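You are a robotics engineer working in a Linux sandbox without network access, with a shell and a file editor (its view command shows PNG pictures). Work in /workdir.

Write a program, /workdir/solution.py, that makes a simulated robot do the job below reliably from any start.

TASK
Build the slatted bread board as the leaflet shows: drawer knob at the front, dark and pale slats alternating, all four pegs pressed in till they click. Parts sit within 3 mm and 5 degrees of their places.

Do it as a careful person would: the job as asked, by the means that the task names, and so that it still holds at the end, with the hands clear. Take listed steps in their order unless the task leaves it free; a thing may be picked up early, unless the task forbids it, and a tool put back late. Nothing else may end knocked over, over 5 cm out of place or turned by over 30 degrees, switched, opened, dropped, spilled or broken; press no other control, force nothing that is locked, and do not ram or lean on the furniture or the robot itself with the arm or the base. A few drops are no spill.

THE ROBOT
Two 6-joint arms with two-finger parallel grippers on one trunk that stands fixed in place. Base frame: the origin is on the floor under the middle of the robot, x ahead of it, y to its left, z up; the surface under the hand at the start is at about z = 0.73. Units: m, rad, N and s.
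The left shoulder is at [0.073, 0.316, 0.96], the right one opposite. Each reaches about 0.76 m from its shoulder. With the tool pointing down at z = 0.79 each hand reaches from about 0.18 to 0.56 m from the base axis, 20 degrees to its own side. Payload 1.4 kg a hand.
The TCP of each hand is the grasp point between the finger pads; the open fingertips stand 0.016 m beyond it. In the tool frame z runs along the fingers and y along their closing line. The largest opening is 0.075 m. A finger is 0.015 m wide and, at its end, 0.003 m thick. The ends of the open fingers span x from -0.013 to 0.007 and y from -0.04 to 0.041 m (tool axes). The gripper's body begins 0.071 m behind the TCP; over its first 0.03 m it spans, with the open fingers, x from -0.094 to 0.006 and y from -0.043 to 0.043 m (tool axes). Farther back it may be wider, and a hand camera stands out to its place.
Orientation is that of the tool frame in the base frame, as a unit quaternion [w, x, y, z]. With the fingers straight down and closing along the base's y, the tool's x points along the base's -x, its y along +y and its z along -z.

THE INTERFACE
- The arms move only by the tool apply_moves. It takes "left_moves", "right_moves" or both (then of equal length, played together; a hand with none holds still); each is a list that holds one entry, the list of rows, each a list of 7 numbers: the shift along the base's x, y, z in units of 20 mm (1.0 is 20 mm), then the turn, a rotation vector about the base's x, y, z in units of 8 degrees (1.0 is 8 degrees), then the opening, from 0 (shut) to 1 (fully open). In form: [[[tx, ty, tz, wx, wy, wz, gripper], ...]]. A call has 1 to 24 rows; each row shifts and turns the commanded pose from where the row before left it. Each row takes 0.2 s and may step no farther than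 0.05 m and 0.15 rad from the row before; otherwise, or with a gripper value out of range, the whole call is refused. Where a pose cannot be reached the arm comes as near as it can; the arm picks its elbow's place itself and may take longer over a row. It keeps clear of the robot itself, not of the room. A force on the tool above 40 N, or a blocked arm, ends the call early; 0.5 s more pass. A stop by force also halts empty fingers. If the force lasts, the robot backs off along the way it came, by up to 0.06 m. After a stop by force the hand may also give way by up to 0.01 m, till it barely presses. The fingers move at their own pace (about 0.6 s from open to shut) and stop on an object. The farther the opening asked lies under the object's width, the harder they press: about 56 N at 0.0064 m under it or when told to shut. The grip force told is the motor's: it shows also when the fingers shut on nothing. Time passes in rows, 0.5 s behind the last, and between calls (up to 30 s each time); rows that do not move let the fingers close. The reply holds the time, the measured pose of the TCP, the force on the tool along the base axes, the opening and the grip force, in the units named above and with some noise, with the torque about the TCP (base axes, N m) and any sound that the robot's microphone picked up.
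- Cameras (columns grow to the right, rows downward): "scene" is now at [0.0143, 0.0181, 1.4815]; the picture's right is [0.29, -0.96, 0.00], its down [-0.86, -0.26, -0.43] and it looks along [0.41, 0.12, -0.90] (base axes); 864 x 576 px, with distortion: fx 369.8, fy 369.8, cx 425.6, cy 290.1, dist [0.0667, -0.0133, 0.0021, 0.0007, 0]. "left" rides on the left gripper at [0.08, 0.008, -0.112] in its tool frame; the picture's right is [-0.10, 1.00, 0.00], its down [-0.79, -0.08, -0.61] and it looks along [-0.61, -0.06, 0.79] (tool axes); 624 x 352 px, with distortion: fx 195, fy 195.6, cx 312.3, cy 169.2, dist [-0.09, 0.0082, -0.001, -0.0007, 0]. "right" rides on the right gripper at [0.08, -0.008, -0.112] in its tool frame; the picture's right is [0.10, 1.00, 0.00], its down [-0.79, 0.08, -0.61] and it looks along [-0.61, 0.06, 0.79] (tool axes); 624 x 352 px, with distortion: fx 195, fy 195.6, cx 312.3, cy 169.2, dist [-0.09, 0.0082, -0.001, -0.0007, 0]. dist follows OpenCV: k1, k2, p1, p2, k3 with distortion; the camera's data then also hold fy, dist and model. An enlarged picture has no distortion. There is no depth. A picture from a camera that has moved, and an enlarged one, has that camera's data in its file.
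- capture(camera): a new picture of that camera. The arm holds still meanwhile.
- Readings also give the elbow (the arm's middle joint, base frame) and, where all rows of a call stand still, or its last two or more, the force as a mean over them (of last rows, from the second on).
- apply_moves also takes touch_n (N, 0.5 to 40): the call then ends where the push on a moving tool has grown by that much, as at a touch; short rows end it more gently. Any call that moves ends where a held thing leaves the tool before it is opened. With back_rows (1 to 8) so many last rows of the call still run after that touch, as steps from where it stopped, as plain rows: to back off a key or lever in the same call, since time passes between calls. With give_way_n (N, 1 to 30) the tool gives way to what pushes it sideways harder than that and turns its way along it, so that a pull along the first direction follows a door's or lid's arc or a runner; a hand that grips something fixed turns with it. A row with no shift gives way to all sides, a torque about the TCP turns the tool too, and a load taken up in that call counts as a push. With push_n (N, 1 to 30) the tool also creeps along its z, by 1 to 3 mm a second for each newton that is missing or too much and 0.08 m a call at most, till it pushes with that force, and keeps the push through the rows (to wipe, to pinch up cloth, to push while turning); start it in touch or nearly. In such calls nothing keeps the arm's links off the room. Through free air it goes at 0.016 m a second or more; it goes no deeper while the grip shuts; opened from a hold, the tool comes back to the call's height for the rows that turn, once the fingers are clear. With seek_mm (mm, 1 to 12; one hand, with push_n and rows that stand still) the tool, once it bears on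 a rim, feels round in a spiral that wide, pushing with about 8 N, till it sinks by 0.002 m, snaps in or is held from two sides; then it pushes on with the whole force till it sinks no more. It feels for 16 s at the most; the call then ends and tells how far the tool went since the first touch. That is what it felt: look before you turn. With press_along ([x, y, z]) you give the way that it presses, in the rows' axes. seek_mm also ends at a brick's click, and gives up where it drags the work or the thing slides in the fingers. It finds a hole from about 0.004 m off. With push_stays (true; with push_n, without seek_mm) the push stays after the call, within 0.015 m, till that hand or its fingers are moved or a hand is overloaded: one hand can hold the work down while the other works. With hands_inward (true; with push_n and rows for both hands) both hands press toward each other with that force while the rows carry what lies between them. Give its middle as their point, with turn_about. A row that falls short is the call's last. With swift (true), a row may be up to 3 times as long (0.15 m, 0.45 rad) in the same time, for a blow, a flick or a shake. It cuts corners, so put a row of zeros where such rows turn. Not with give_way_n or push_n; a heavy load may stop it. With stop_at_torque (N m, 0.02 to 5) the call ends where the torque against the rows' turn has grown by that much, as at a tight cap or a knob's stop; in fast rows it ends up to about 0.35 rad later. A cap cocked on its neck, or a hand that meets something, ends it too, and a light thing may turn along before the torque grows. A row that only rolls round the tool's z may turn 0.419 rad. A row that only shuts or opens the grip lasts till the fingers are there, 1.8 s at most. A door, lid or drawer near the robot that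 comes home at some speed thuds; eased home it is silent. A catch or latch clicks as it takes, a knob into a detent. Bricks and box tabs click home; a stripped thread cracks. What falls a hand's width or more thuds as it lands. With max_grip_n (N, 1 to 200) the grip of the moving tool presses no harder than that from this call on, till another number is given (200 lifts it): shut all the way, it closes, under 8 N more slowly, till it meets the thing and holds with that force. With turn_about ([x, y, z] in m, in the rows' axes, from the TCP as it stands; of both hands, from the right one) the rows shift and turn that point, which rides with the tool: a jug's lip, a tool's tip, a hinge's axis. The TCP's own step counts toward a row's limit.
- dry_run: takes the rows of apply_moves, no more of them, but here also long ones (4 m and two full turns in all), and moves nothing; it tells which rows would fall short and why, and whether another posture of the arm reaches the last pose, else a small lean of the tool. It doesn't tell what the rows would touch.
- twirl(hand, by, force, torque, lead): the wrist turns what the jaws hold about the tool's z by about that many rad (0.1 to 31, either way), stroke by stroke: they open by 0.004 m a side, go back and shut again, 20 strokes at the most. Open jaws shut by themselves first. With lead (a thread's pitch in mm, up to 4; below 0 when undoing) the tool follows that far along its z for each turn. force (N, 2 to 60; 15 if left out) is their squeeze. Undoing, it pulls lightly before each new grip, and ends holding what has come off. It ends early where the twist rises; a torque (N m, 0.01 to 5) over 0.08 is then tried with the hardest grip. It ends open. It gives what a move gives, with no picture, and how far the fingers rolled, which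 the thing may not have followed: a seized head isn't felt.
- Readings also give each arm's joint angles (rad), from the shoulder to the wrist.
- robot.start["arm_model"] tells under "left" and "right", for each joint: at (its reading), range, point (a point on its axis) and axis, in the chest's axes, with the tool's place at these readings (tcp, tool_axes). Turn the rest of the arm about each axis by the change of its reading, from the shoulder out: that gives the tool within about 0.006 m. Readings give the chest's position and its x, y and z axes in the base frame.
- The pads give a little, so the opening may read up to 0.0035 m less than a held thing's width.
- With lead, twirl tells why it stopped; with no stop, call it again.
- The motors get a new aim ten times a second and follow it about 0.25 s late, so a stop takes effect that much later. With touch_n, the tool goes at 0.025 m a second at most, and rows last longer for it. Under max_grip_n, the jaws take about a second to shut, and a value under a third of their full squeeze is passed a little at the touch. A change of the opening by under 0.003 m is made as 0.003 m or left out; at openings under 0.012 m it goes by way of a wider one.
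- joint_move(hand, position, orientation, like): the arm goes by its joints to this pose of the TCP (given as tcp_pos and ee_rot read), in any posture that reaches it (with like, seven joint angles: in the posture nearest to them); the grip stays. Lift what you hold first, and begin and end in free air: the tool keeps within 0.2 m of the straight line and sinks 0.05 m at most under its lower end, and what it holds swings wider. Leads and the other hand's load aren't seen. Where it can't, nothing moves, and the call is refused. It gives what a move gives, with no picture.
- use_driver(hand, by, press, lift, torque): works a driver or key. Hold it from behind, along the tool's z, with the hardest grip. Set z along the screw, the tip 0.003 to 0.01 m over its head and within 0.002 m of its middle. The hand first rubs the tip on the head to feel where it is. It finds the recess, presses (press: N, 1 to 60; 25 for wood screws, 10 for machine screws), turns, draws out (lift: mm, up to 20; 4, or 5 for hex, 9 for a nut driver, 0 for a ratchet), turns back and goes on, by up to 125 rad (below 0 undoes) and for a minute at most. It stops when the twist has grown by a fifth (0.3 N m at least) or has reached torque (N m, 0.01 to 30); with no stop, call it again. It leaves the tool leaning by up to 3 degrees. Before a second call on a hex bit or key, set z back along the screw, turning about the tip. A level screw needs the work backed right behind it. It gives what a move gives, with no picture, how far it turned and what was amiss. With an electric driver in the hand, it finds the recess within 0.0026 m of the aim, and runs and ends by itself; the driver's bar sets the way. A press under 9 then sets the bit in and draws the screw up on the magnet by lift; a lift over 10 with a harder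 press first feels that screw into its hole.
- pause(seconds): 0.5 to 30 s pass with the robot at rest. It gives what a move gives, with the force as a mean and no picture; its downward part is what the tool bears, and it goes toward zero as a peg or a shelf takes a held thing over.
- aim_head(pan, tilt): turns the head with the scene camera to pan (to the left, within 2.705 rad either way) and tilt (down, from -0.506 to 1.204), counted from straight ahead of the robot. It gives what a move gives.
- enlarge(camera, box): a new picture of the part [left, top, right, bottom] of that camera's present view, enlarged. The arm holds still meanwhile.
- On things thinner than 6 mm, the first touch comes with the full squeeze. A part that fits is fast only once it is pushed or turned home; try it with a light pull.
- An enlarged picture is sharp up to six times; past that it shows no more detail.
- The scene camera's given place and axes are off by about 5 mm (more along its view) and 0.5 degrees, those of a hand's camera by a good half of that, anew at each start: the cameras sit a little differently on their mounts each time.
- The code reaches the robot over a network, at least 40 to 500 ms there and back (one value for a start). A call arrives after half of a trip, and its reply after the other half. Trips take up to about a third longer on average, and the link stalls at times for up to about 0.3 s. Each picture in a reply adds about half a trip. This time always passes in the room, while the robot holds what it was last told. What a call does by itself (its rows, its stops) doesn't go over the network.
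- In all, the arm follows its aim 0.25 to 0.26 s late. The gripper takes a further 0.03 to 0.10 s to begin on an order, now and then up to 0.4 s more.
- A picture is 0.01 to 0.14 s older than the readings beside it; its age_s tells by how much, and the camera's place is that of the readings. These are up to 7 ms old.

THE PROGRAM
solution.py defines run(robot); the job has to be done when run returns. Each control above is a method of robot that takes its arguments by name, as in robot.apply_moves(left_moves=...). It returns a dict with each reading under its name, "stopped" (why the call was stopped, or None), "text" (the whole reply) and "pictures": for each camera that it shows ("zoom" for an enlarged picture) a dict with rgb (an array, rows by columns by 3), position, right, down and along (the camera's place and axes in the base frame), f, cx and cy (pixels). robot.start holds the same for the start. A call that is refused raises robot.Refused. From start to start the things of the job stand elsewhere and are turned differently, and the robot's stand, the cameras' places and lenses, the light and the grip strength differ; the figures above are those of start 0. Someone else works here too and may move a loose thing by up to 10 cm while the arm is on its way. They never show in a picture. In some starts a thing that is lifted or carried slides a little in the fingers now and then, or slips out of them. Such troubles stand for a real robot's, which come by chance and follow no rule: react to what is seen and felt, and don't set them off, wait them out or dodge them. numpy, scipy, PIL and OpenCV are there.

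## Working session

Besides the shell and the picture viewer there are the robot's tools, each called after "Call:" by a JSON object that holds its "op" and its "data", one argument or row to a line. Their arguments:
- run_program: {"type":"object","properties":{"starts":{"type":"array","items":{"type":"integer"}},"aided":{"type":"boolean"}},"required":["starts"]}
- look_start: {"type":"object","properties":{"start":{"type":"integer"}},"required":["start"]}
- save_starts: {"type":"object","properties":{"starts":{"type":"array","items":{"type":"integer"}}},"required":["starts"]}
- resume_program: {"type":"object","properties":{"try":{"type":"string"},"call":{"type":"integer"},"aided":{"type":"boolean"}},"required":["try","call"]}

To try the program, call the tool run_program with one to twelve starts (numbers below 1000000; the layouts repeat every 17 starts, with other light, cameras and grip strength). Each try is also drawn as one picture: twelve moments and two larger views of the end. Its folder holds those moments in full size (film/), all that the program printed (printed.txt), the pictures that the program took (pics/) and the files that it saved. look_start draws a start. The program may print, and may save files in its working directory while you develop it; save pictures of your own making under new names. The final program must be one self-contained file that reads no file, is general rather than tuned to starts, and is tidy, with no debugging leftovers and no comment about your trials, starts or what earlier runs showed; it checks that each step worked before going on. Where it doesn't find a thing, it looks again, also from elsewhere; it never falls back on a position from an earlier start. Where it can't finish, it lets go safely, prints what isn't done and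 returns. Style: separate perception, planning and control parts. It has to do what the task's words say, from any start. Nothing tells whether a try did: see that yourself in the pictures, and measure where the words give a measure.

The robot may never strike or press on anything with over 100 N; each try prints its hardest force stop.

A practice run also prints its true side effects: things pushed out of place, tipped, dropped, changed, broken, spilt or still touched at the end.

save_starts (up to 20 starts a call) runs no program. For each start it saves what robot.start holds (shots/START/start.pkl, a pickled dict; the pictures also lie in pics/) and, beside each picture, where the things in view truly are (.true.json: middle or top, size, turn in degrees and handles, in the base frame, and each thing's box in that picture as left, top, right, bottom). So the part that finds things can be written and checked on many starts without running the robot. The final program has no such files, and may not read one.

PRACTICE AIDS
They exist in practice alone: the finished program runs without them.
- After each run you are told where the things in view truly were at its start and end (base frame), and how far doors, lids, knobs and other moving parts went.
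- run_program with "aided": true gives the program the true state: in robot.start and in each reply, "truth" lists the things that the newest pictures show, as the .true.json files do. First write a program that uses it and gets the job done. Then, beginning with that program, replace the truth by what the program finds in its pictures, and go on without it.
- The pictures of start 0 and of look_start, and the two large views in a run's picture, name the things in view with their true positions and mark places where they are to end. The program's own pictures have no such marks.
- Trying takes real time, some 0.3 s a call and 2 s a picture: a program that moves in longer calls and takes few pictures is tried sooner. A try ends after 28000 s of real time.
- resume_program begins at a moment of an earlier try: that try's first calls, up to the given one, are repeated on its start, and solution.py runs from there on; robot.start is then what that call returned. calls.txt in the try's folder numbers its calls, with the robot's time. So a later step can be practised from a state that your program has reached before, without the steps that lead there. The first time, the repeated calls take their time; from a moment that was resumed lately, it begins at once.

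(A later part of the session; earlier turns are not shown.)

```bash
cd /workdir; cat src/00_head.py src/10_shapes.py src/20_fit.py
```

```text
"""Builds the slatted bread board with two arms.

Perception fits edge models of the kit to enlarged pictures, planning picks
reachable and collision-free grasps, control moves the soft arms in closed
loop, and the job at the end ties them together step by step.
"""
import itertools
import re
from collections import namedtuple

import cv2
import numpy as np
from scipy.ndimage import gaussian_filter1d
from scipy.spatial import ConvexHull

MM = 1e-3
DEG = np.pi / 180
TABLE_Z = 0.73
UP = np.array([0.0, 0.0, 1.0])


class Setback(Exception):
    """A step didn't go as planned."""


# ---------------------------------------------------------------------------
# Geometry
# ---------------------------------------------------------------------------

def rotation(vector):
    return cv2.Rodrigues(np.array(vector, float))[0]


def rotvec(R):
    return cv2.Rodrigues(np.ascontiguousarray(R[:3, :3]))[0].ravel()


def unit(v):
    v = np.asarray(v, float)
    return v / np.maximum(np.linalg.norm(v, axis=-1, keepdims=True), 1e-12)


def pose(position=(0, 0, 0), R=None):
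    T = np.eye(4)
    T[:3, 3] = position
    if R is not None:
        T[:3, :3] = R[:3, :3]
    return T


def flat_pose(x, y, z, yaw=0.0):
    return pose((x, y, z), rotation((0, 0, yaw)))


def turn(x=0.0, y=0.0, z=0.0):
    return pose(R=rotation((x, y, z)))


def inverse(T):
    return pose(-T[:3, :3].T @ T[:3, 3], T[:3, :3].T)


def carry(T, points):
    return np.asarray(points, float) @ T[:3, :3].T + T[:3, 3]


def nudge(six):
    return pose(six[:3], rotation(six[3:]))


def offset(A, B):
    """Shift and turn that lead from pose A to pose B, in A's axes."""
    D = inverse(A) @ B
    return np.r_[D[:3, 3], rotvec(D)]


def shifted(T, shift):
    return pose(shift) @ T


def yaw_of(T):
    return np.arctan2(T[1, 0] - T[0, 1], T[0, 0] + T[1, 1])


def angle_between(a, b):
    return np.arccos(np.clip(unit(a) @ unit(b), -1, 1))


def aligning(a, b):
    """The smallest rotation that takes direction a to direction b."""
    axis = np.cross(a, b)
    if np.linalg.norm(axis) < 1e-9:
        axis = np.cross(a, (0.6, 0.8, 0.1))
    return rotation(unit(axis) * angle_between(a, b))


def from_quaternion(q):
    w, v = q[0], np.array(q[1:], float)
    return rotation(unit(v) * 2 * np.arctan2(np.linalg.norm(v), w))


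def spread(shift, angle):
    """Standard deviations of a pose: mm and degrees, one or three of each."""
    return np.r_[np.broadcast_to(shift, 3) * MM, np.broadcast_to(angle, 3) * DEG]


# ---------------------------------------------------------------------------
# Shapes of the kit and of the gripper (mm; z up from the underside)
# ---------------------------------------------------------------------------

COLOURS = {
    "table": (185, 160, 115), "wood": (180, 122, 70), "mat": (108, 130, 158),
    "green": (66, 122, 85), "dark": (78, 52, 46), "pale": (218, 202, 165),
    "red": (172, 42, 38), "hole": (45, 28, 18), "brass": (160, 120, 35),
    "robot": (48, 48, 52), "paper": (215, 213, 210),
}


class Shape:
    """A union of convex solids, with the lines and circles that outline it."""

    def __init__(self):
        self.solids, self.pieces, self.lines, self.rings, self.tubes = [], [], [], [], []
        self.corners, self.blocks = np.zeros((0, 3)), np.zeros((0, 2, 3))

    def hull(self, points, colour):
        points = np.array(points, float) * MM
        planes = np.unique(ConvexHull(points).equations.round(7), axis=0)
        self.solids.append((planes, np.array(COLOURS[colour], float),
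                            points.min(0), points.max(0)))
        self.pieces.append(points)
        self.corners = np.vstack([self.corners, points])
        self.bounds = self.corners.min(0), self.corners.max(0)
        self.blocks = np.vstack([self.blocks, [[points.min(0), points.max(0)]]])
        return self

    def skin(self, step):
        """Points about step apart all over the surface."""
        points = []
        for piece in self.pieces:
            for a, b, c in piece[ConvexHull(piece).simplices]:
                n = int(np.linalg.norm([b - a, c - a, c - b], axis=1).max() / step * 1.5) + 1
                i, j = np.nonzero(np.add.outer(np.arange(n + 1), np.arange(n + 1)) <= n)
                points.append(a + np.outer(i, b - a) / n + np.outer(j, c - a) / n)
        points = np.vstack(points)
        first = np.unique(np.rint(points / step), axis=0, return_index=True)[1]
        return np.vstack([points[first]] + [p for p in self.pieces if len(p) <= 8])

    def box(self, xs, ys, zs, colour, outline=True):
        corners = np.array(list(itertools.product(xs, ys, zs)), float)
        if outline:
            self.lines += [(a * MM, b * MM) for a, b in itertools.combinations(corners, 2)
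                           if (a != b).sum() == 1]
        return self.hull(corners, colour)

    def rod(self, foot, top, radius, colour, bevel=0.0, outline=True):
        foot, top = np.array(foot, float), np.array(top, float)
        axis = unit(top - foot)
        across = aligning(UP, axis)[:, :2]
        angles = np.arange(16) * np.pi / 8
        circle = np.c_[np.cos(angles), np.sin(angles)] @ across.T * 1.01
        levels = [(foot, radius), (top - axis * bevel, radius), (top, radius - bevel)]
        if outline:
            self.rings += [(c * MM, across, r * MM) for c, r in levels[:2]]
            self.tubes.append((foot * MM, (top - axis * bevel) * MM, radius * MM))
        return self.hull(np.vstack([c + circle * r for c, r in levels]), colour)

    def hole(self, x, y, z, radius):
        self.rings.append((np.array([x, y, z]) * MM, np.eye(3)[:, :2], radius * MM))
        return self.rod((x, y, z - 1), (x, y, z + 0.02), radius, "hole", outline=False)


BASE_TOP, DOWEL_HEIGHT, RAIL_HEIGHT, KEEPER_HEIGHT = 14, 8, 34, 9
MAT_HEIGHT, HOLDER_HEIGHT = 8, 30
RAIL_X, HOLE_Y, BACK_Y = 88, 98, 102
NOTCH_PITCH, NOTCH_WIDTH, NOTCH_DEPTH, NOTCH_END = 26, 12.8, 12, -6.5
PEG_SHAFT, PEG_LENGTH = 50, 62
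RAIL_TOP = BASE_TOP + RAIL_HEIGHT
SLAT_Z, KEEPER_TOP = RAIL_TOP - NOTCH_DEPTH, RAIL_TOP + KEEPER_HEIGHT
PEG_Z = KEEPER_TOP - PEG_SHAFT


def base_shape():
    shape = Shape().box((-100, 100), (-110, 110), (2, BASE_TOP), "wood")
    for sx, sy in itertools.product((-1, 1), repeat=2):
        shape.hole(sx * RAIL_X, sy * HOLE_Y, BASE_TOP, 4.5)
    dowels = list(itertools.product((-RAIL_X, RAIL_X), (-65, 65))) + [(-50, BACK_Y), (50, BACK_Y)]
    for x, y in dowels:
        shape.rod((x, y, BASE_TOP), (x, y, BASE_TOP + DOWEL_HEIGHT), 4, "pale", bevel=1)
    return shape


def rail_shape():
    """The notches open toward +x."""
    floor = RAIL_HEIGHT - NOTCH_DEPTH
    shape = Shape().box((-12, 12), (-110, 110), (0, floor), "wood")
    shape.box((-12, NOTCH_END), (-110, 110), (floor, RAIL_HEIGHT), "wood")
    walls = [k * NOTCH_PITCH + s * NOTCH_WIDTH / 2 for k in range(-3, 4) for s in (-1, 1)]
    for ys in np.reshape([-110] + walls + [110], (-1, 2)):
        shape.box((NOTCH_END, 12), ys, (floor, RAIL_HEIGHT), "wood")
    return shape.hole(0, -HOLE_Y, RAIL_HEIGHT, 4.5).hole(0, HOLE_Y, RAIL_HEIGHT, 4.5)


def drawer_shape():
    """The origin is that of the drawer's place on the base; the knob points to -y."""
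    shape = Shape().box((-74.5, 74.5), (-115.5, -110), (0, 34), "green")
    shape.box((-74.4, 74.4), (-110, 93), (0, 1.5), "green", outline=False)
    for xs, ys in (((-74.4, -73), (-110, 93)), ((73, 74.4), (-110, 93)),
                   ((-74.4, 74.4), (91.6, 93)), ((-74.4, 74.4), (-110, -107))):
        shape.box(xs, ys, (1.5, 17.5), "green", outline=False)
    for x, y, z in ((74.4, 93, 17.5), (73, 91.6, 1.5)):
        path = np.array([(-x, -106, z), (-x, y, z), (x, y, z), (x, -106, z)]) * MM
        shape.lines += list(zip(path, path[1:]))
    shape.rod((0, -115.5, 16), (0, -122, 16), 3, "brass", outline=False)
    return shape.rod((0, -122, 16), (0, -130, 16), 7, "brass", bevel=1.5)


def keeper_shape():
    shape = Shape().box((-12, 12), (-110, 110), (0, KEEPER_HEIGHT), "dark")
    return shape.hole(0, -HOLE_Y, KEEPER_HEIGHT, 4.5).hole(0, HOLE_Y, KEEPER_HEIGHT, 4.5)


def peg_shape():
    """The origin is at the tip."""
    shape = Shape().rod((0, 0, PEG_SHAFT), (0, 0, 0), 4, "red", bevel=1.5)
    return shape.rod((0, 0, PEG_SHAFT), (0, 0, PEG_LENGTH), 8, "red", bevel=1.5)


def holder_shape(with_peg=False):
    shape = peg_shape() if with_peg else Shape()
    return shape.rod((0, 0, 0), (0, 0, HOLDER_HEIGHT), 10, "pale").hole(0, 0, HOLDER_HEIGHT, 4.5)


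def slat_shape(colour):
    return Shape().box((-6, 6), (-94, 94), (0, 12), colour)


SHAPES = {
    "base": base_shape(),
    "rail": rail_shape(),
    "back": Shape().box((-8, 8), (-75.5, 75.5), (0, RAIL_HEIGHT), "wood"),
    "drawer": drawer_shape(),
    "dark": slat_shape("dark"),
    "pale": slat_shape("pale"),
    "keeper": keeper_shape(),
    "peg": peg_shape(),
    "mat": Shape().box((-165, 165), (-160, 160), (0, MAT_HEIGHT), "mat"),
    "holder": holder_shape(),
    "full holder": holder_shape(with_peg=True),
}
ROUND = ("peg", "holder", "full holder")


def finger_shape(side):
    """A finger in the tool's axes, with its pad on y = 0."""
    def level(z, far, thick):
        return np.array([(x, side * y, z) for x in (far, 6.5) for y in (0, thick)], float)

    levels = [level(15.5, -5.3, 2.5), level(-11.5, -28.7, 7.6), level(-53, -72, 24.5),
              level(-68, -94, 24.5)]
    shape = Shape()
    for lower, upper in zip(levels, levels[1:]):
        shape.hull(np.vstack([lower, upper]), "robot")
    tip, knee, shin = (points * MM for points in levels[:3])
    shape.lines = [(tip[0], knee[0]), (tip[0], tip[2]), (tip[2], tip[3]), (tip[3], knee[3]),
                   (knee[3], shin[3])]
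    return shape


def palm_shape():
    shape = Shape().box((-94, 8), (-45, 45), (-75, -60), "robot", outline=False)
    shape.box((-80, -8), (-55, 55), (-103, -70), "robot", outline=False)
    return shape.rod((-44, 0, -100), (-44, 0, -250), 34, "robot", outline=False)


FINGERS = {side: finger_shape(side) for side in (-1, 1)}
PALM = palm_shape()
CAMERA_ARM = Shape().box((0, 106), (-22, 22), (-135, -98), "robot")


# ---------------------------------------------------------------------------
# Perception: fitting edge models to pictures
# ---------------------------------------------------------------------------

class Frame:
    """A pose that rides on a parent frame, or on the room if it has none."""

    def __init__(self, local, parent=None):
        self.local, self.parent = local.copy(), parent

    @property
    def T(self):
        return self.local if self.parent is None else self.parent.T @ self.local

    def put(self, T):
        self.local = T.copy() if self.parent is None else inverse(self.parent.T) @ T

    def ride_on(self, parent):
        T = self.T
        self.parent = parent
        self.put(T)

    def chain(self):
        return [self] + (self.parent.chain() if self.parent else [])


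PROBE_GRID = np.array(list(itertools.product((0, 0.5, 1), np.linspace(0, 1, 7), (0, 1))))


class Body(Frame):
    """A thing with a shape. Only a trusted body serves to find other things' places."""

    def __init__(self, kind, local, parent=None, shape=None, trusted=True):
        super().__init__(local, parent)
        self.kind, self.trusted, self.misses = kind, trusted, 0
        self.shape = shape or SHAPES[kind]

    @property
    def corners(self):
        return carry(self.T, self.shape.corners)

    @property
    def probes(self):
        """A coarse grid of points through the body."""
        low, high = self.shape.bounds
        return carry(self.T, low + (high - low) * PROBE_GRID)

    @property
    def centre(self):
        return carry(self.T, np.mean(self.shape.bounds, 0))


def camera_pose(picture):
    u, _, vt = np.linalg.svd(np.c_[picture["right"], picture["down"], picture["along"]])
    return pose(picture["position"], u @ vt)


class View:
    """An undistorted picture and the frame of the camera that took it."""

    def __init__(self, picture, frame):
        self.frame, self.rgb = frame, picture["rgb"]
        self.image = cv2.GaussianBlur(self.rgb.astype(np.float32), (0, 0), 0.7)
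        self.f = float(picture["f"])
        self.middle = np.array([picture["cx"], picture["cy"]], float)
        self.size = np.array(self.rgb.shape[1::-1])

    def project(self, points):
        local = carry(inverse(self.frame.T), points)
        depth = local[..., 2]
        return local[..., :2] / np.maximum(depth, 1e-3)[..., None] * self.f + self.middle, depth

    def shows(self, points, margin=3):
        uv, depth = self.project(points)
        return (depth > 0.02) & ((uv > margin) & (uv < self.size - 1 - margin)).all(-1)

    def rays(self, uv):
        """Directions through pixels, scaled to unit depth."""
        return np.c_[(uv - self.middle) / self.f, np.ones(len(uv))] @ self.frame.T[:3, :3].T

    def sample(self, uv):
        uv = uv.astype(np.float32)
        return cv2.remap(self.image, uv[..., 0], uv[..., 1], cv2.INTER_LINEAR,
                         borderMode=cv2.BORDER_REPLICATE)


def cast(origin, rays, bodies):
    """Depth, shaded colour and body number (-1: table) that each ray meets first."""
    depth = np.where(rays[:, 2] < -1e-3, (TABLE_Z - origin[2]) / np.minimum(rays[:, 2], -1e-3), 9.0)
    colour = np.tile(np.array(COLOURS["table"], float), (len(rays), 1))
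    owner = np.full(len(rays), -1)
    for number, body in enumerate(bodies):
        T = body.T
        start, local = (origin - T[:3, 3]) @ T[:3, :3], rays @ T[:3, :3]
        reciprocal = 1 / np.where(np.abs(local) < 1e-9, 1e-9, local)

        def through(low, high, among):
            a, b = (low - start) * reciprocal[among], (high - start) * reciprocal[among]
            enter, leave = np.minimum(a, b).max(1), np.maximum(a, b).min(1)
            return among[(enter <= leave) & (leave > 0) & (enter < depth[among])]

        near = through(*body.shape.bounds, np.arange(len(rays)))
        for planes, albedo, low, high in body.shape.solids if len(near) else ():
            some = through(low, high, near)
            if not len(some):
                continue
            slope = local[some] @ planes[:, :3].T
            slope[np.abs(slope) < 1e-9] = 1e-9
            t = -(planes[:, :3] @ start + planes[:, 3]) / slope
            entries = np.where(slope < 0, t, -np.inf)
            enter, leave = entries.max(1), np.where(slope > 0, t, np.inf).min(1)
            hit = (enter <= leave) & (enter > 0) & (enter < depth[some])
            rise = planes[entries.argmax(1)[hit], :3] @ T[2, :3]
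            some = some[hit]
            depth[some], owner[some] = enter[hit], number
            colour[some] = albedo * (0.62 + 0.38 * rise)[:, None]
    return depth, colour, owner


def outline_points(view, body, gap):
    """Points about gap pixels apart on all edges of a body, with tangents, in its frame."""
    shape, to_camera = body.shape, inverse(view.frame.T) @ body.T
    eye = inverse(to_camera)[:3, 3]
    lines = list(shape.lines)
    for foot, top, radius in shape.tubes:
        axis = unit(top - foot)
        toward = (eye - foot) - axis * ((eye - foot) @ axis)
        sine = radius / max(np.linalg.norm(toward), 1e-6)
        for side in (-1, 1) if sine < 0.9 else ():
            out = unit(toward) * sine + side * np.sqrt(1 - sine ** 2) * np.cross(axis, unit(toward))
            lines.append((foot + out * radius, top + out * radius))
    points, tangents = [], []
    if lines:
        ends = np.array(lines)
        seen = carry(to_camera, ends)
        scale = view.f / np.maximum(seen[..., 2].mean(1), 0.08)
        along = ends[:, 1] - ends[:, 0]
        counts = np.clip(np.linalg.norm(along, axis=1) * scale / gap, 1, 60).astype(int)
        line = np.repeat(np.arange(len(lines)), counts)
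        part = (np.concatenate([np.arange(n) for n in counts]) + 0.5) / counts[line]
        points.append(ends[line, 0] + part[:, None] * along[line])
        tangents.append(unit(along)[line])
    for centre, across, radius in shape.rings:
        size = radius * view.f / max(carry(to_camera, centre)[2], 0.05)
        if size > 2.5:
            count = int(np.clip(9 * size / gap, 8, 28))
            a = np.arange(count) * 2 * np.pi / count
            points.append(centre + radius * np.c_[np.cos(a), np.sin(a)] @ across.T)
            tangents.append(np.c_[-np.sin(a), np.cos(a)] @ across.T)
    if not points:
        return np.zeros((0, 3)), np.zeros((0, 3))
    return np.vstack(points), np.vstack(tangents)


CONTRAST = np.array([[0.33, 0.34, 0.33], [1.1, 0.0, -1.1], [-0.8, 1.6, -0.8]])
RECESS_SHADE = 0.3


class Edges:
    """The model edges that a view should show, and how strong an edge the
    picture has at each distance up to reach pixels from them."""

    def __init__(self, view, bodies, measured, reach, gap):
        self.view, self.reach, self.bodies = view, reach, bodies
        local, heading, world, ahead, owner = [], [], [], [], []
        for body in measured:
            points, tangents = outline_points(view, body, gap)
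            local.append(points)
            heading.append(tangents)
            world.append(carry(body.T, points))
            ahead.append(carry(body.T, points + 1e-4 * tangents))
            owner.append(np.full(len(points), bodies.index(body)))
        local, heading, world, ahead, owner = map(np.concatenate, (local, heading, world, ahead, owner))
        uv, depth = view.project(world)
        along = view.project(ahead)[0] - uv
        steep = np.linalg.norm(along, axis=1) < 0.25e-4 * view.f / np.maximum(depth, 1e-3)
        keep = view.shows(world) & ~steep
        local, heading, owner, uv, depth = (x[keep] for x in (local, heading, owner, uv, depth))
        normal = unit(along[keep]) @ np.array([[0.0, 1.0], [-1.0, 0.0]])

        sides = np.vstack([uv + k * normal for k in (-2.2, -0.5, 0.5, 2.2)])
        met, colour, met_owner = cast(view.frame.T[:3, 3], view.rays(sides), bodies)
        met, met_owner = met.reshape(4, -1), met_owner.reshape(4, -1)
        shade = np.log(colour + 12).reshape(4, -1, 3) @ CONTRAST.T
        built = np.array([b.kind != "mat" for b in bodies] + [False])[met_owner]
        shade[..., 0] -= RECESS_SHADE * (built & (met > depth + 5 * MM))
        step, wide_step = shade[2] - shade[1], shade[3] - shade[0]
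        slack = 0.7 * MM + 3 * depth / view.f
        on_it = ((met_owner[1:3] == owner) & (np.abs(met[1:3] - depth) < 3 * slack)).any(0)
        hiding = np.array([b.kind == "robot" for b in bodies] + [False])[met_owner].any(0)
        keep = (on_it & (met[1:3].min(0) > depth - 3 * slack) & ~hiding
                & (np.linalg.norm(step, axis=1) > 0.1)
                & (np.linalg.norm(wide_step - step, axis=1) < 0.6 * np.linalg.norm(step, axis=1)))
        self.local, self.heading, self.owner = local[keep], heading[keep], owner[keep]
        self.uv, self.normal, self.depth = uv[keep], normal[keep], depth[keep]
        self.noise = np.hypot(0.5, 0.2 * MM * view.f / self.depth)
        self.strength = self._profiles(step[keep])

    def _profiles(self, step):
        if not len(step):
            return np.zeros((0, 2 * self.reach + 1))
        distances = np.arange(-self.reach - 3, self.reach + 4)
        rgb = self.view.sample(self.uv[:, None] + distances[:, None] * self.normal[:, None])
        change = np.gradient(rgb, axis=1) / (gaussian_filter1d(rgb, 4, axis=1) + 12) @ CONTRAST.T
        wanted = unit(step * (0.7, 1, 1))
        agreeing = np.einsum("ntc,nc->nt", change, wanted)
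        purity = agreeing / (np.linalg.norm(change, axis=2) + 1e-6)
        size = np.minimum(np.linalg.norm(step, axis=1), 0.8)[:, None]
        strength = np.maximum(agreeing, 0) * np.clip(purity / 0.6, 0, 1) / (0.2 * size)
        return strength[:, 3:-3]

    def peaks(self, count=4):
        """Distances and weights of the strongest edges across each model point."""
        s = self.strength
        before, here, after = s[:, :-2], s[:, 1:-1], s[:, 2:]
        height = np.where((here > before) & (here >= after) & (here > 0.15), here, 0)
        best = np.argsort(-height, axis=1)[:, :count]
        before, here, after, height = (np.take_along_axis(x, best, 1)
                                       for x in (before, here, after, height))
        fine = 0.5 * (after - before) / np.maximum(2 * here - before - after, 1e-6)
        return best + 1 - self.reach + np.clip(fine, -0.5, 0.5), np.tanh(1.5 * height)

    def linearise(self, frames):
        """How far the points have moved across their edges, and the derivative by the frames."""
        poses = np.array([b.T for b in self.bodies])[self.owner]
        world = np.einsum("nij,nj->ni", poses[:, :3, :3], self.local) + poses[:, :3, 3]
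        uv, depth = self.view.project(world)
        moved = ((uv - self.uv) * self.normal).sum(1)
        slope = np.c_[self.normal * self.view.f, -((uv - self.view.middle) * self.normal).sum(1)]
        slope = (slope / np.maximum(depth, 0.02)[:, None]) @ self.view.frame.T[:3, :3].T
        jacobian = np.zeros((len(world), 6 * len(frames)))
        for k, frame in enumerate(frames):
            sign = np.array([frame in b.chain() for b in self.bodies], float)[self.owner]
            sign -= frame in self.view.frame.chain()
            some = np.flatnonzero(sign)
            T, pull = frame.T, slope[some] * sign[some, None]
            jacobian[some, 6 * k:6 * k + 3] = pull @ T[:3, :3]
            jacobian[some, 6 * k + 3:6 * k + 6] = np.cross(world[some] - T[:3, 3], pull) @ T[:3, :3]
        return moved, jacobian


class Fit:
    """Moves the free frames till the bodies' edges lie on those of the pictures.

    free maps each frame to the spread of its present pose, which is its prior.
    """

    def __init__(self, views, bodies, free, measured=None):
        self.views, self.bodies, self.frames = views, list(bodies), list(free)
        self.measured = list(measured or [b for b in bodies if b.trusted])
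        self.priors = [f.local.copy() for f in self.frames]
        self.sigma = np.concatenate([free[f] for f in self.frames] or [[]])
        self.covariance = np.diag(self.sigma ** 2)
        self.edges = []

    def measure(self, reach, gap):
        """reach is the search distance in metres at the depth of the measured bodies."""
        self.edges = []
        for view in self.views:
            shown = [b for b in self.measured if view.shows(b.probes).any()]
            if shown:
                depth = max(np.median([view.project(b.centre)[1] for b in shown]), 0.1)
                pixels = int(np.clip(reach * view.f / depth, 5, 70))
                self.edges.append(Edges(view, self.bodies, shown, pixels, gap))

    def apply(self, change):
        for frame, six in zip(self.frames, change.reshape(-1, 6)):
            frame.local = frame.local @ nudge(six)

    def strayed(self):
        return np.concatenate([offset(p, f.local) for p, f in zip(self.priors, self.frames)])

    def undo(self):
        for frame, prior in zip(self.frames, self.priors):
            frame.local = prior.copy()

    def search(self, reach, tries=1500):
        """Tries poses drawn from the priors, narrowing down on the best."""
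        self.measure(reach, 16)
        random = np.random.default_rng(0)
        jacobians = [e.linearise(self.frames)[1].astype(np.float32) for e in self.edges]
        start = self.strayed()
        draws = random.normal(size=(tries, len(self.sigma))) * self.sigma - start
        draws[0] = 0
        for blur in (0.12, 0.07, 0.04, 0.02):
            score = -0.5 * (((draws + start) / self.sigma) ** 2).sum(1)
            for e, jacobian in zip(self.edges, jacobians):
                width = max(blur * e.reach, 1.0)
                soft = gaussian_filter1d(np.tanh(1.5 * e.strength), width, axis=1, mode="constant")
                soft = np.pad(np.tanh(soft * (0.6 + 0.8 * width)), ((0, 0), (1, 1)))
                at = np.rint(jacobian @ draws.T.astype(np.float32)).astype(int) + e.reach + 1
                score += np.take_along_axis(soft, np.clip(at, 0, 2 * e.reach + 2), 1).sum(0)
            best = draws[np.argsort(-score)[:tries // 40]]
            parents = best[random.integers(len(best), size=(3, tries))]
            draws = (parents[0] + 0.5 * (parents[1] - parents[2])
                     + random.normal(size=draws.shape) * self.sigma * blur)
            draws[:len(best)] = best
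        self.apply(best[0])
        return self

    def refine(self, *reaches):
        for reach in reaches:
            self.measure(reach, 7 if reach < 2 * MM else 12)
            peaks = [e.peaks() for e in self.edges]
            for narrowing in (0.6, 0.45, 0.3, 0.2, 0.12, 0.08):
                normal = np.diag(self.sigma ** -2.0)
                pull = -self.strayed() / self.sigma ** 2
                for e, (distance, weight) in zip(self.edges, peaks):
                    moved, jacobian = e.linearise(self.frames)
                    width = np.maximum(narrowing * e.reach, 1.6 * e.noise)[:, None]
                    miss = distance - moved[:, None]
                    like = weight * np.exp(-0.5 * (miss / width) ** 2)
                    total = like.sum(1)
                    miss = (like * miss).sum(1) / np.maximum(total, 1e-9)
                    weighted = jacobian.T * (total / (total + 0.25) / (2.5 * e.noise) ** 2)
                    normal += weighted @ jacobian
                    pull += weighted @ miss
                self.covariance = np.linalg.inv(normal)
                self.apply(self.covariance @ pull)
        return self

    def support(self, chosen=lambda edges: edges.owner >= 0):
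        """The share of the visible edge points that the pictures bear out, and their count."""
        good = count = 0
        for e in self.edges:
            distance, weight = e.peaks()
            miss = np.abs(distance - e.linearise([])[0][:, None])
            found = ((miss < 2.2 * e.noise[:, None]) & (weight > 0.3)).any(1)[chosen(e)]
            good, count = good + found.sum(), count + len(found)
        return good / max(count, 1), count

    def quality(self, part):
        """The support for one part; a bar's ends have to be right as well as its sides."""
        share, count = self.support()
        if part.kind not in ("base", "peg"):
            axis = 0 if part.kind == "drawer" else 1
            end = part.shape.bounds[1][axis] - 20 * MM
            ends, seen = self.support(
                lambda e: (np.abs(e.local[:, axis]) > end) & (np.abs(e.heading[:, axis]) < 0.7))
            share = min(share, ends + 0.15) if seen > 2 else share
        return share if count >= 10 else 0.0
```

```bash
cd /workdir; cat src/25_find.py src/27_table.py src/30_arm.py
```

```text
# ---------------------------------------------------------------------------
# Perception: finding the parts in the scene camera's pictures
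# ---------------------------------------------------------------------------

def hues(rgb):
    """Log brightness, red against blue, and green against both."""
    log = np.log(np.asarray(rgb, np.float32) + 8)
    r, g, b = log[..., 0], log[..., 1], log[..., 2]
    return np.stack([(r + g + b) / 3, r - b, g - (r + b) / 2], -1)


def ramp(x, low, high):
    return np.clip((x - low) / (high - low), 0, 1)


def likeness(colour, hue):
    """How like a material each pixel is; hue is taken relative to the mats' hue."""
    light, red, green = np.moveaxis(hue, -1, 0)
    plain = ramp(np.abs(green - 0.03), 0.17, 0.09)
    return {
        "mat": lambda: ramp(red, 0.25, 0.12) * ramp(light, -0.9, -0.55) * plain,
        "wood": lambda: ramp(red, 0.7, 0.88) * ramp(light, -0.9, -0.3) * plain,
        "pale": lambda: ramp(np.abs(red - 0.42), 0.22, 0.1) * ramp(light, 0.05, 0.45) * plain,
        "dark": lambda: (ramp(red, 0.28, 0.42) * ramp(light, -0.05, -0.25)
                         * ramp(np.abs(green + 0.1), 0.15, 0.07)),
        "green": lambda: ramp(green, 0.12, 0.2),
        "red": lambda: ramp(green, -0.2, -0.3) * ramp(red, 0.7, 0.95),
    }[colour]()


class PlanView:
    """Pictures of one camera, laid flat onto level planes over the table."""

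    CELL = 2 * MM

    def __init__(self, views, low, high):
        self.views, self.low = views, np.array(low, float)
        self.eye = views[0].frame.T[:3, 3]
        xs, ys = (np.arange(a, b, self.CELL) for a, b in zip(low, high))
        self.xy = np.stack(np.meshgrid(xs, ys, indexing="ij"), -1)
        hue = self.hue(TABLE_Z)
        lit = hue[hue[..., 0] > 4.3]
        self.mat_hue = np.median(lit[lit[:, 1] < np.percentile(lit[:, 1], 3) + 0.1], axis=0)

    def hue(self, z):
        points = np.dstack([self.xy, np.full(self.xy.shape[:2], z)])
        rgb = np.zeros(points.shape, np.float32)
        for view in self.views:
            rgb = np.where(view.shows(points, 0)[..., None], view.sample(view.project(points)[0]), rgb)
        return hues(rgb)

    def map(self, colour, z, known):
        """Likeness to a colour on the plane at z, without what the known bodies explain."""
        mask = np.zeros(self.xy.shape[:2], np.uint8)
        for body in known:
            for corners in body.shape.pieces:
                rays = carry(body.T, corners) - self.eye
                flat = self.eye[:2] + rays[:, :2] * (z - self.eye[2]) / np.minimum(rays[:, 2:], -0.05)
                cells = np.rint((flat - self.low) / self.CELL).astype(np.int32)[:, ::-1]
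                cv2.fillConvexPoly(mask, cv2.convexHull(cells.copy()), 1)
        free = cv2.dilate(mask, np.ones((3, 3))) == 0
        return (likeness(colour, self.hue(z) - self.mat_hue) * free).astype(np.float32)

    def matches(self, picture, inside, size, yaws, count):
        """The best places (x, y, yaw) of a figure; inside(x, y, margin) draws it in mm."""
        steps = np.arange(-size, size + 1, self.CELL / MM)
        x, y = np.meshgrid(steps, steps, indexing="ij")
        best, best_yaw = np.full(picture.shape, -1.0), np.zeros(picture.shape)
        for yaw in yaws:
            u, v = x * np.cos(yaw) + y * np.sin(yaw), y * np.cos(yaw) - x * np.sin(yaw)
            core, rim = inside(u, v, 0), inside(u, v, 9) & ~inside(u, v, 2)
            kernel = (core / core.sum() - 0.8 * rim / rim.sum()).astype(np.float32)
            score = cv2.filter2D(picture, -1, kernel, borderType=cv2.BORDER_CONSTANT)
            best_yaw[score > best] = yaw
            best = np.maximum(best, score)
        found = []
        for _ in range(count):
            cell = np.unravel_index(best.argmax(), best.shape)
            if best[cell] < 0.15:
                break
            middle, yaw = self.xy[cell], best_yaw[cell]
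            found.append((*middle, yaw))
            dx, dy = np.moveaxis((self.xy - middle) / MM, -1, 0)
            best[inside(dx * np.cos(yaw) + dy * np.sin(yaw),
                        dy * np.cos(yaw) - dx * np.sin(yaw), 3)] = -1
        return found


def rectangle(half_x, half_y, middle_y=0):
    return lambda x, y, m: (np.abs(x) <= half_x + m) & (np.abs(y - middle_y) <= half_y + m)


def disc(radius):
    return lambda x, y, m: np.hypot(x, y) <= radius + m


def peg_figure(x, y, margin):
    """A lying peg, seen about its middle, with the head toward +y."""
    return rectangle(4, 31)(x, y, margin) | rectangle(8, 6, 25)(x, y, margin)


def lying_peg(x, y, z, yaw):
    """The pose of a peg that lies on its head's rim and its tip, given its middle."""
    return (flat_pose(x, y, z + 6.3 * MM, yaw) @ turn(x=-85.3 * DEG)
            @ pose((0, 0, -PEG_LENGTH / 2 * MM)))


Figure = namedtuple("Figure", "colour inside middle height yaws quarters")
ANY_YAW = range(0, 180, 3)
FIGURES = {
    "mat": Figure("mat", rectangle(165, 160), 0, MAT_HEIGHT, range(-30, 31, 3), (0,)),
    "base": Figure("wood", rectangle(100, 110), 0, BASE_TOP, ANY_YAW, (0, 1, 2, 3)),
    "drawer": Figure("green", rectangle(74, 103), -11, 16, ANY_YAW, (0, 2)),
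    "rail": Figure("wood", rectangle(12, 110), 0, 28, ANY_YAW, (0, 2)),
    "back": Figure("wood", rectangle(8, 75), 0, 26, ANY_YAW, (0,)),
    "keeper": Figure("dark", rectangle(12, 110), 0, 7, ANY_YAW, (0,)),
    "dark": Figure("dark", rectangle(6, 94), 0, 9, ANY_YAW, (0,)),
    "pale": Figure("pale", rectangle(6, 94), 0, 12, ANY_YAW, (0,)),
    "full holder": Figure("red", disc(9), 0, 54, (0,), (0,)),
    "holder": Figure("pale", disc(10), 0, 28, (0,), (0,)),
    "peg": Figure("red", peg_figure, 0, 6, range(0, 360, 10), (0, 2)),
}
KIT = {"base": 1, "drawer": 1, "rail": 2, "back": 1, "keeper": 2, "dark": 4, "pale": 3, "peg": 4}
TIPPED = {"rail": (0, 90, -90), "back": (0, 90)}
RACKED, RACK_Z = ("keeper", "dark", "pale"), TABLE_Z + 16 * MM


def on_rack(body):
    return body.kind in RACKED and abs(body.T[2, 3] - RACK_Z) < 2 * MM


def leeway(body, shift, angle):
    """The spread of a body's pose if it may only slide and turn on what it rests on."""
    if body.kind == "peg" and abs(body.T[2, 2]) < 0.5:
        return spread((shift, 0.2, shift), (0.3, 3 * angle, 0.01))
    if body.kind in ROUND:
        angle = 0.01
    upward = np.abs(body.T[2, :3]) > 0.7
    return spread(np.where(upward, 0.05, shift), np.where(upward, angle, 0.02))


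def footprint_has(body, xy, margin=0.0):
    low, high = body.shape.bounds
    local = (np.asarray(xy)[..., :2] - body.T[:2, 3]) @ body.T[:2, :2]
    return ((local > low[:2] - margin) & (local < high[:2] + margin)).all(-1)


def ground_z(bodies, xy):
    """The height of the table, mat or base at a place."""
    tops = [b.corners[:8, 2].max() for b in bodies
            if b.kind in ("mat", "base") and footprint_has(b, xy)]
    return max(tops + [TABLE_Z])


def heights(bodies, xy):
    """The height of the highest thing at each of some places."""
    above = np.r_[xy.mean(0), TABLE_Z + 50]
    rays = np.c_[xy, np.full(len(xy), TABLE_Z)] - above
    return above[2] + cast(above, rays, bodies)[0] * rays[:, 2]


def resting(bodies, kind, x, y, yaw, roll=0.0):
    """The pose in which a part, rolled about its length, comes to lie on what is there."""
    corners = carry(turn(y=roll), SHAPES[kind].corners)
    low, high = corners.min(0), corners.max(0)
    across, along = np.meshgrid(np.linspace(-0.45, 0.45, 3) * (high - low)[0],
                                np.linspace(-0.49, 0.49, 61) * (high - low)[1])
    xy = np.c_[across.ravel(), along.ravel()] @ rotation(UP * yaw)[:2, :2].T + (x, y)
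    under = heights(bodies, xy).reshape(along.shape).max(1)
    slopes = np.linspace(-0.4, 0.4, 161)
    levels = (under - slopes[:, None] * along[:, 0]).max(1)
    k = np.argmin(levels + 1e-3 * np.abs(slopes))
    return (flat_pose(x, y, levels[k], yaw) @ turn(x=np.arctan(slopes[k]))
            @ pose((-(low[0] + high[0]) / 2, -(low[1] + high[1]) / 2, -low[2])) @ turn(y=roll))


class Finder:
    """Proposes poses from colour and keeps those that the edges bear out."""

    def __init__(self, plan, bodies, racks=(), decoys=()):
        self.plan, self.bodies, self.racks, self.decoys = plan, bodies, list(racks), list(decoys)

    def find(self, kind, count, least=0.55):
        """Adds up to count more bodies of a kind; gives the new ones."""
        if count <= 0:
            return []
        figure = FIGURES[kind]
        explained = [b for b in self.bodies if b.kind not in ("mat", "robot")
                     and (b.kind != "base" or figure.colour == "wood")]
        explained += self.decoys + self.racks * (figure.colour == "pale")
        plane = TABLE_Z + (figure.height + (0 if kind in ("mat", "base") else MAT_HEIGHT)) * MM
        picture = self.plan.map(figure.colour, plane, explained)
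        size = int(np.linalg.norm(np.ptp(SHAPES[kind].corners, axis=0)) / MM / 4) * 2 + 14
        yaws, found = np.array(figure.yaws) * DEG, []
        for x, y, yaw in self.plan.matches(picture, figure.inside, size, yaws, 2 * count + 3):
            found += self.try_poses(kind, self.guesses(kind, plane, x, y, yaw), least)
            if len(found) == count:
                break
        return found

    def find_near(self, lost, least=0.6):
        """Looks round the place where a part was last known to be."""
        kind, (x, y, _), yaw = lost.kind, lost.centre, yaw_of(lost.T)
        if kind == "peg":
            return []
        under = self.bodies + self.racks
        for step in (0, 1):
            poses = []
            for across, along, swing in itertools.product(range(-step, step + 1), repeat=3):
                xy = (x, y) + rotation(UP * yaw)[:2, :2] @ (across * 16 * MM, along * 16 * MM)
                poses += [resting(under, kind, *xy, yaw + swing * 8 * DEG, roll * DEG)
                          for roll in TIPPED.get(kind, (0,))]
            found = self.try_poses(kind, poses + [lost.T], least + 0.12 * (1 - step))
            if found:
                return found
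        return []

    def try_poses(self, kind, poses, least):
        """Adds a body at the pose that is borne out best, if that is good enough."""
        trials = [Body(kind, T) for T in poses]
        if not trials:
            return []
        shares = [self.settle(body) for body in trials]
        best = np.argmax([s + 0.1 * on_rack(b) - 0.25 * (s > 0.3 and self.unsound(b))
                          for s, b in zip(shares, trials)])
        body, share = trials[best], shares[best]
        if 0.3 < share < 0.8 and kind in KIT and kind != "base":
            share = self.try_tilted(body, share)
        if share < least or self.clashes(body, self.decoys):
            return []
        self.bodies.append(body)
        return [body]

    def on_base(self, xy):
        return any(b.kind == "base" and footprint_has(b, xy, 10 * MM) for b in self.bodies)

    def guesses(self, kind, plane, x, y, yaw):
        figure, eye = FIGURES[kind], self.plan.eye
        levels = [TABLE_Z if kind in ("mat", "base") else ground_z(self.bodies, (x, y))]
        if kind in RACKED and abs(levels[0] - TABLE_Z - MAT_HEIGHT * MM) < MM:
            levels.append(RACK_Z)
        if kind == "peg":
            levels += [TABLE_Z + z * MM for z in (RAIL_TOP, KEEPER_TOP) if self.on_base((x, y))]
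        elif kind in ROUND and self.on_base((x, y)):
            return
        for z, quarter in itertools.product(levels, figure.quarters):
            xy = eye[:2] + ((x, y) - eye[:2]) * (z + figure.height * MM - eye[2]) / (plane - eye[2])
            heading = yaw + quarter * np.pi / 2
            yield (lying_peg(*xy, z, heading) if kind == "peg"
                   else flat_pose(*xy, z, heading) @ pose((0, -figure.middle * MM, 0)))
        if kind in TIPPED or kind == "drawer" or (kind in RACKED and self.racks):
            for quarter, roll in itertools.product(figure.quarters, TIPPED.get(kind, (0,)) if self.racks else (0,)):
                xy = x, y
                for _ in range(3):
                    T = resting(self.bodies + self.racks, kind, *xy, yaw + quarter * np.pi / 2, roll * DEG)
                    z = T[2, 3] + figure.height * MM
                    xy = eye[:2] + ((x, y) - eye[:2]) * (z - eye[2]) / (plane - eye[2])
                yield T

    def fit(self, body, freedom):
        return Fit(self.plan.views, self.bodies + [body], {body: freedom}, [body])

    def settle(self, body):
        """Fits a body from a rough pose; gives the share of its edges that is borne out."""
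        fit = self.fit(body, leeway(body, 5, 2)).search(14 * MM, 600)
        share, count = fit.refine(5 * MM, 3 * MM, 1.9 * MM).support()
        return share if count > 15 else 0.0

    def unsound(self, body):
        """Whether a part would hover over, or reach into, what is under it."""
        if body.kind not in KIT or body.kind in ("base", "peg") or (on_rack(body) and not self.racks):
            return False
        T, under = body.T, [b for b in self.bodies + self.racks if b is not body]
        poses = (resting(under, body.kind, *body.centre[:2] + aside, np.arctan2(-T[0, 1], T[1, 1]),
                         np.arctan2(-T[2, 0], T[2, 2]))
                 for aside in np.array([(0, 0), (4, 4), (4, -4), (-4, 4), (-4, -4)]) * MM)
        return all(np.abs(body.corners - carry(P, body.shape.corners))[:, 2].max() > 4 * MM for P in poses)

    def try_tilted(self, body, share):
        """A part may rest with one end on something."""
        fit = self.fit(body, spread(4, (2.5, 2.5, 0.01) if body.kind == "peg" else (2.5, 1.5, 2)))
        tilted = fit.refine(6 * MM, 4 * MM, 3 * MM, 1.9 * MM).support()[0]
        if tilted < share + (0.25 if self.unsound(body) else 0.12):
            fit.undo()
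            return share
        return tilted

    def clashes(self, body, more=()):
        """Whether a body's axis runs inside another one, so that it is a double."""
        low, high = body.shape.bounds
        along = np.eye(3)[np.argmax(high - low)] * (high - low).max()
        axis = carry(body.T, (low + high) / 2 + np.linspace(-0.4, 0.4, 9)[:, None] * along)
        for other in [*self.bodies, *self.racks, *more]:
            if other.kind not in ("mat", "base", "robot", "drawer") or other.kind == body.kind:
                local = carry(inverse(other.T), axis)[:, None]
                blocks = other.shape.blocks if other.kind == "rack" else np.array([other.shape.bounds])
                if ((local > blocks[:, 0]) & (local < blocks[:, 1])).all(2).any(1).sum() > 4:
                    return True
        return False

    def lacks(self, kind):
        """How many of a kind are still to be found; each peg has a holder."""
        return KIT.get(kind, KIT["peg"]) - sum(b.kind == kind for b in self.bodies)

    def restore(self, body):
        if not self.clashes(body):
            self.bodies.append(body)

    def find_kit(self):
        """Looks for every part that isn't known."""
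        for kind in list(KIT)[1:-1]:
            self.find(kind, self.lacks(kind))
        if self.lacks("peg"):
            empty = [b for b in self.bodies if b.kind == "holder" and not self.has_peg(b)]
            self.bodies[:] = [b for b in self.bodies if b not in empty]
            for full in self.find("full holder", self.lacks("peg"), 0.6):
                self.bodies.remove(full)
                self.bodies += [Body("holder", full.T), Body("peg", full.T)]
            for holder in empty:
                if self.lacks("holder"):
                    self.restore(holder)
            self.find("holder", self.lacks("holder"))
            self.find("peg", self.lacks("peg"))

    def has_peg(self, holder):
        return any(b.kind == "peg" and np.linalg.norm(b.T[:3, 3] - holder.T[:3, 3]) < 5 * MM
                   for b in self.bodies)


class Table:
    """What is known to be on the table."""

    CELL = 4 * MM

    def __init__(self):
        self.bodies, self.racks, self.lost, self.base = [], [], [], None
        self.area = np.array([0.12, -0.75]), np.array([0.8, 0.8])
        self.fence = -0.45, 1.0, 0.7  # to the right, to the left and ahead

    def of_kind(self, *kinds):
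        return [b for b in self.bodies if b.kind in kinds]

    def loose(self, *kinds):
        return [b for b in self.of_kind(*kinds) if b.parent is None]

    def nearest(self, kind, point):
        return min(self.of_kind(kind), key=lambda b: np.linalg.norm(b.centre - point))

    def board(self):
        return [b for b in self.bodies if self.base in b.chain()]

    def obstacles(self):
        return self.bodies + self.racks

    def bound(self):
        """Keeps the work over the mats and the kit: a wall or the leaflet may stand beyond them."""
        mats = np.vstack([mat.corners for mat in self.of_kind("mat")])[:, :2]
        things = np.vstack([body.corners for body in self.bodies])[:, :2]
        self.area = mats.min(0) - (0.08, 0.1), mats.max(0) + (0.08, 0.1)
        low = np.minimum(mats.min(0) - 0.09, things.min(0) - 0.04)
        high = np.maximum(mats.max(0) + (0.1, 0.15), things.max(0) + 0.04)
        self.fence = min(low[1], -0.42), max(high[1], 0.6), high[0]

    def add_racks(self):
        """Slats and keeper strips lie across two bars each."""
        for kinds in (("dark", "pale"), ("keeper",)):
            parts = [b for b in self.of_kind(*kinds) if on_rack(b)]
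            if not parts:
                continue
            heading = np.median([(yaw_of(b.T) + np.pi / 2) % np.pi - np.pi / 2 for b in parts])
            across, along = (np.array([b.T[:2, 3] for b in parts]) @ rotation(UP * heading)[:2, :2]).T
            shape = Shape()
            for y in np.median(along) / MM + np.array([-60, 60]):
                shape.box((across.min() / MM - 24, across.max() / MM + 24), (y - 5, y + 5), (-8, 0), "pale")
            self.racks.append(Body("rack", flat_pose(0, 0, RACK_Z, heading), shape=shape))

    def cells(self, xy):
        low, high = self.area
        return tuple(np.moveaxis(np.rint((np.clip(xy, low, high) - low) / self.CELL).astype(int), -1, 0))

    def floor_plan(self, part):
        """The height of what a part could be put on, and where something else is in the way."""
        size = np.array(self.cells(self.area[1])) + 1
        levels, blocked = np.full(size, TABLE_Z, np.float32), np.ones(size, np.uint8)

        def draw(picture, points, value):
            outline = np.array(self.cells(points[:, :2]), np.int32).T[:, ::-1].copy()
            cv2.fillConvexPoly(picture, cv2.convexHull(outline), float(value))

        mats = np.vstack([mat.corners for mat in self.of_kind("mat")])
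        for shift in (-0.02, 0.0):
            draw(blocked, mats + (shift, 0, 0), 0)
        for body in self.obstacles():
            for k, piece in enumerate(body.shape.pieces if body is not part else ()):
                points = carry(body.T, piece)
                if body.kind in ("mat", "base") and k == 0:
                    draw(levels, points, points[:, 2].max())
                elif np.ptp(piece[:, 2]) > 1.2 * MM:
                    draw(blocked, points, 1)
        return levels, blocked > 0


# ---------------------------------------------------------------------------
# The arms: kinematics, and what the readings miss
# ---------------------------------------------------------------------------

class Kinematics:
    """An arm of swing, three pitch joints, side tilt and roll, in its own joint angles."""

    JOINTS = (0, 1, 3, 4, 5, 6)
    INWARD_SWING = 1.145  # rad; beyond it the arm would meet the trunk
    STIFFNESS = np.array([300.0, 450, 300, 12, 12, 10])  # N m/rad

    def __init__(self, model, chest):
        points = carry(chest, model["point"])[list(self.JOINTS)]
        axes = (np.array(model["axis"]) @ chest[:3, :3].T)[list(self.JOINTS)]
        tool = chest @ pose(model["tcp"], np.array(model["tool_axes"]).T)
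        wrist = points[5] + axes[5] * ((points[4] - points[5]) @ axes[5])
        self.foot = np.r_[points[0, :2], points[1, 2]]
        self.links = np.linalg.norm(np.diff([self.foot, *points[1:4], wrist], axis=0), axis=1)
        self.wrist = carry(inverse(tool), wrist)
        q = self.joints(tool)
        own_axes = [UP] + [rotation(UP * q[0])[:, 1]] * 3
        own_axes += [rotation(UP * q[0]) @ rotation((0, q[1:4].sum(), 0))[:, 0], tool[:3, 2]]
        sign = np.sign((axes * own_axes).sum(1))
        travel = (np.array(model["range"]) - np.array(model["at"])[:, None])[list(self.JOINTS)]
        self.low, self.high = np.sort(q[:, None] + sign[:, None] * travel, axis=1).T
        if self.foot[1] > 0:
            self.low[0] = max(self.low[0], -self.INWARD_SWING)
        else:
            self.high[0] = min(self.high[0], self.INWARD_SWING)

    def forward(self, q):
        T = pose(self.foot) @ turn(z=q[0]) @ pose((self.links[0], 0, 0))
        for angle, length in zip(q[1:4], self.links[1:]):
            T = T @ turn(y=angle) @ pose((0, 0, length))
        return T @ turn(x=q[4]) @ turn(z=q[5]) @ pose(-self.wrist)

    def joints(self, T):
        """Joint angles for any number of tool poses; out of reach, the elbow's is negative."""
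        R = T[..., :3, :3]
        x, y, z = np.moveaxis(R @ self.wrist + T[..., :3, 3] - self.foot, -1, 0)
        swing = np.arctan2(y, x)
        c, s = np.cos(swing)[..., None], np.sin(swing)[..., None]
        out, side = c * R[..., 0, :] + s * R[..., 1, :], c * R[..., 1, :] - s * R[..., 0, :]
        pitch = np.arctan2(out[..., 2], R[..., 2, 2]) % (2 * np.pi)
        shoulder, upper, fore, hand = self.links
        r, z = np.hypot(x, y) - shoulder - hand * np.sin(pitch), z - hand * np.cos(pitch)
        cosine = (r * r + z * z - upper ** 2 - fore ** 2) / (2 * upper * fore)
        elbow = np.arccos(np.clip(cosine, -1, 1))
        lean = np.arctan2(r, z) - np.arctan2(fore * np.sin(elbow), upper + fore * np.cos(elbow))
        return np.stack([swing, lean, elbow - np.maximum(cosine - 1, 0), pitch - lean - elbow,
                         -np.arcsin(np.clip(side[..., 2], -1, 1)),
                         np.arctan2(side[..., 0], side[..., 1])], -1)

    def jacobian(self, T, point):
        """How a point of the tool shifts and the tool turns, in the room's axes, for a radian of each joint."""
        q = self.joints(T)
        here, moved = self.forward(q), [self.forward(q + 1e-3 * e) for e in np.eye(6)]
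        return np.array([np.r_[carry(M, point) - carry(here, point), rotvec(M @ inverse(here))]
                         for M in moved]).T / 1e-3

    def wrench(self, T, aim, point):
        """The force and torque at a point of the tool, if it is held back at pose T on its way to an aim."""
        return np.linalg.solve(self.jacobian(T, point).T, self.STIFFNESS * (self.joints(aim) - self.joints(T)))

    def aim_for(self, T, wrench, point):
        """The aim with which the tool, held back at pose T, exerts a force and torque at a point of it."""
        q = self.joints(T)
        give = wrench @ self.jacobian(T, point) / self.STIFFNESS
        return self.forward(q + give) @ inverse(self.forward(q)) @ T


class Calibration:
    """A Kalman filter for the joints' offsets and the arm's place in the room.

    It turns the pose that the motors read into the true one and back.
    """

    PIVOT = pose((0.38, 0.0, 0.8))
    DRIFT = np.r_[np.full(6, 0.06 * DEG), spread(0.9, 0.12)]

    def __init__(self, kinematics):
        self.kinematics, self.state = kinematics, np.zeros(12)
        self.covariance = np.diag(np.r_[np.array([1, 1.2, 1, 3, 1.3, 3]) * DEG, spread(14, 0.6)] ** 2)
        usual = pose(kinematics.foot * (1, 0.5, 0) + (0.3, 0, 0.82)) @ turn(y=np.pi)
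        self.update(usual, usual, np.diag(spread(6, 100) ** 2))

    def stand(self, state):
        return self.PIVOT @ nudge(state[6:]) @ inverse(self.PIVOT)

    def true(self, reading, state=None):
        state = self.state if state is None else state
        q = self.kinematics.joints(reading)
        rest = inverse(self.kinematics.forward(q)) @ reading
        return self.stand(state) @ self.kinematics.forward(q + state[:6]) @ rest

    def reading(self, true):
        T = inverse(self.stand(self.state)) @ true
        q = self.kinematics.joints(T)
        return self.kinematics.forward(q - self.state[:6]) @ inverse(self.kinematics.forward(q)) @ T

    def room(self, true):
        """How far, in rad, true poses are from a joint stop, or a stretched or folded arm."""
        kinematics = self.kinematics
        q = kinematics.joints(inverse(self.stand(self.state)) @ true) - self.state[:6]
        to_stops = np.minimum(q - kinematics.low, kinematics.high - q).min(-1)
        to_stretched, to_folded = 0.3 * (q[..., 2] - 0.42), 2.74 - q[..., 2] - 0.25 * np.maximum(q[..., 3], 0)
        return np.minimum(to_stops, np.minimum(to_stretched, to_folded))

    def slope(self, reading):
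        T = self.true(reading)
        return np.array([offset(T, self.true(reading, self.state + 1e-3 * e)) / 1e-3
                         for e in np.eye(12)]).T

    def doubt(self, reading):
        H = self.slope(reading)
        return np.sqrt(np.diag(H @ self.covariance @ H.T))

    def loosen(self, amount):
        self.covariance = self.covariance + np.diag(self.DRIFT ** 2) * amount

    def drift(self, before, after):
        """The model holds less well the farther the arm has gone."""
        way = offset(before, after)
        self.loosen(min(np.linalg.norm(way[:3]) / 0.2 + np.linalg.norm(way[3:]) / 1.0 + 0.05, 2.0))

    def update(self, reading, seen, covariance):
        H = self.slope(reading)
        gain = self.covariance @ H.T @ np.linalg.inv(H @ self.covariance @ H.T + covariance)
        self.state = self.state + gain @ offset(self.true(reading), seen)
        self.covariance = self.covariance - gain @ H @ self.covariance
```

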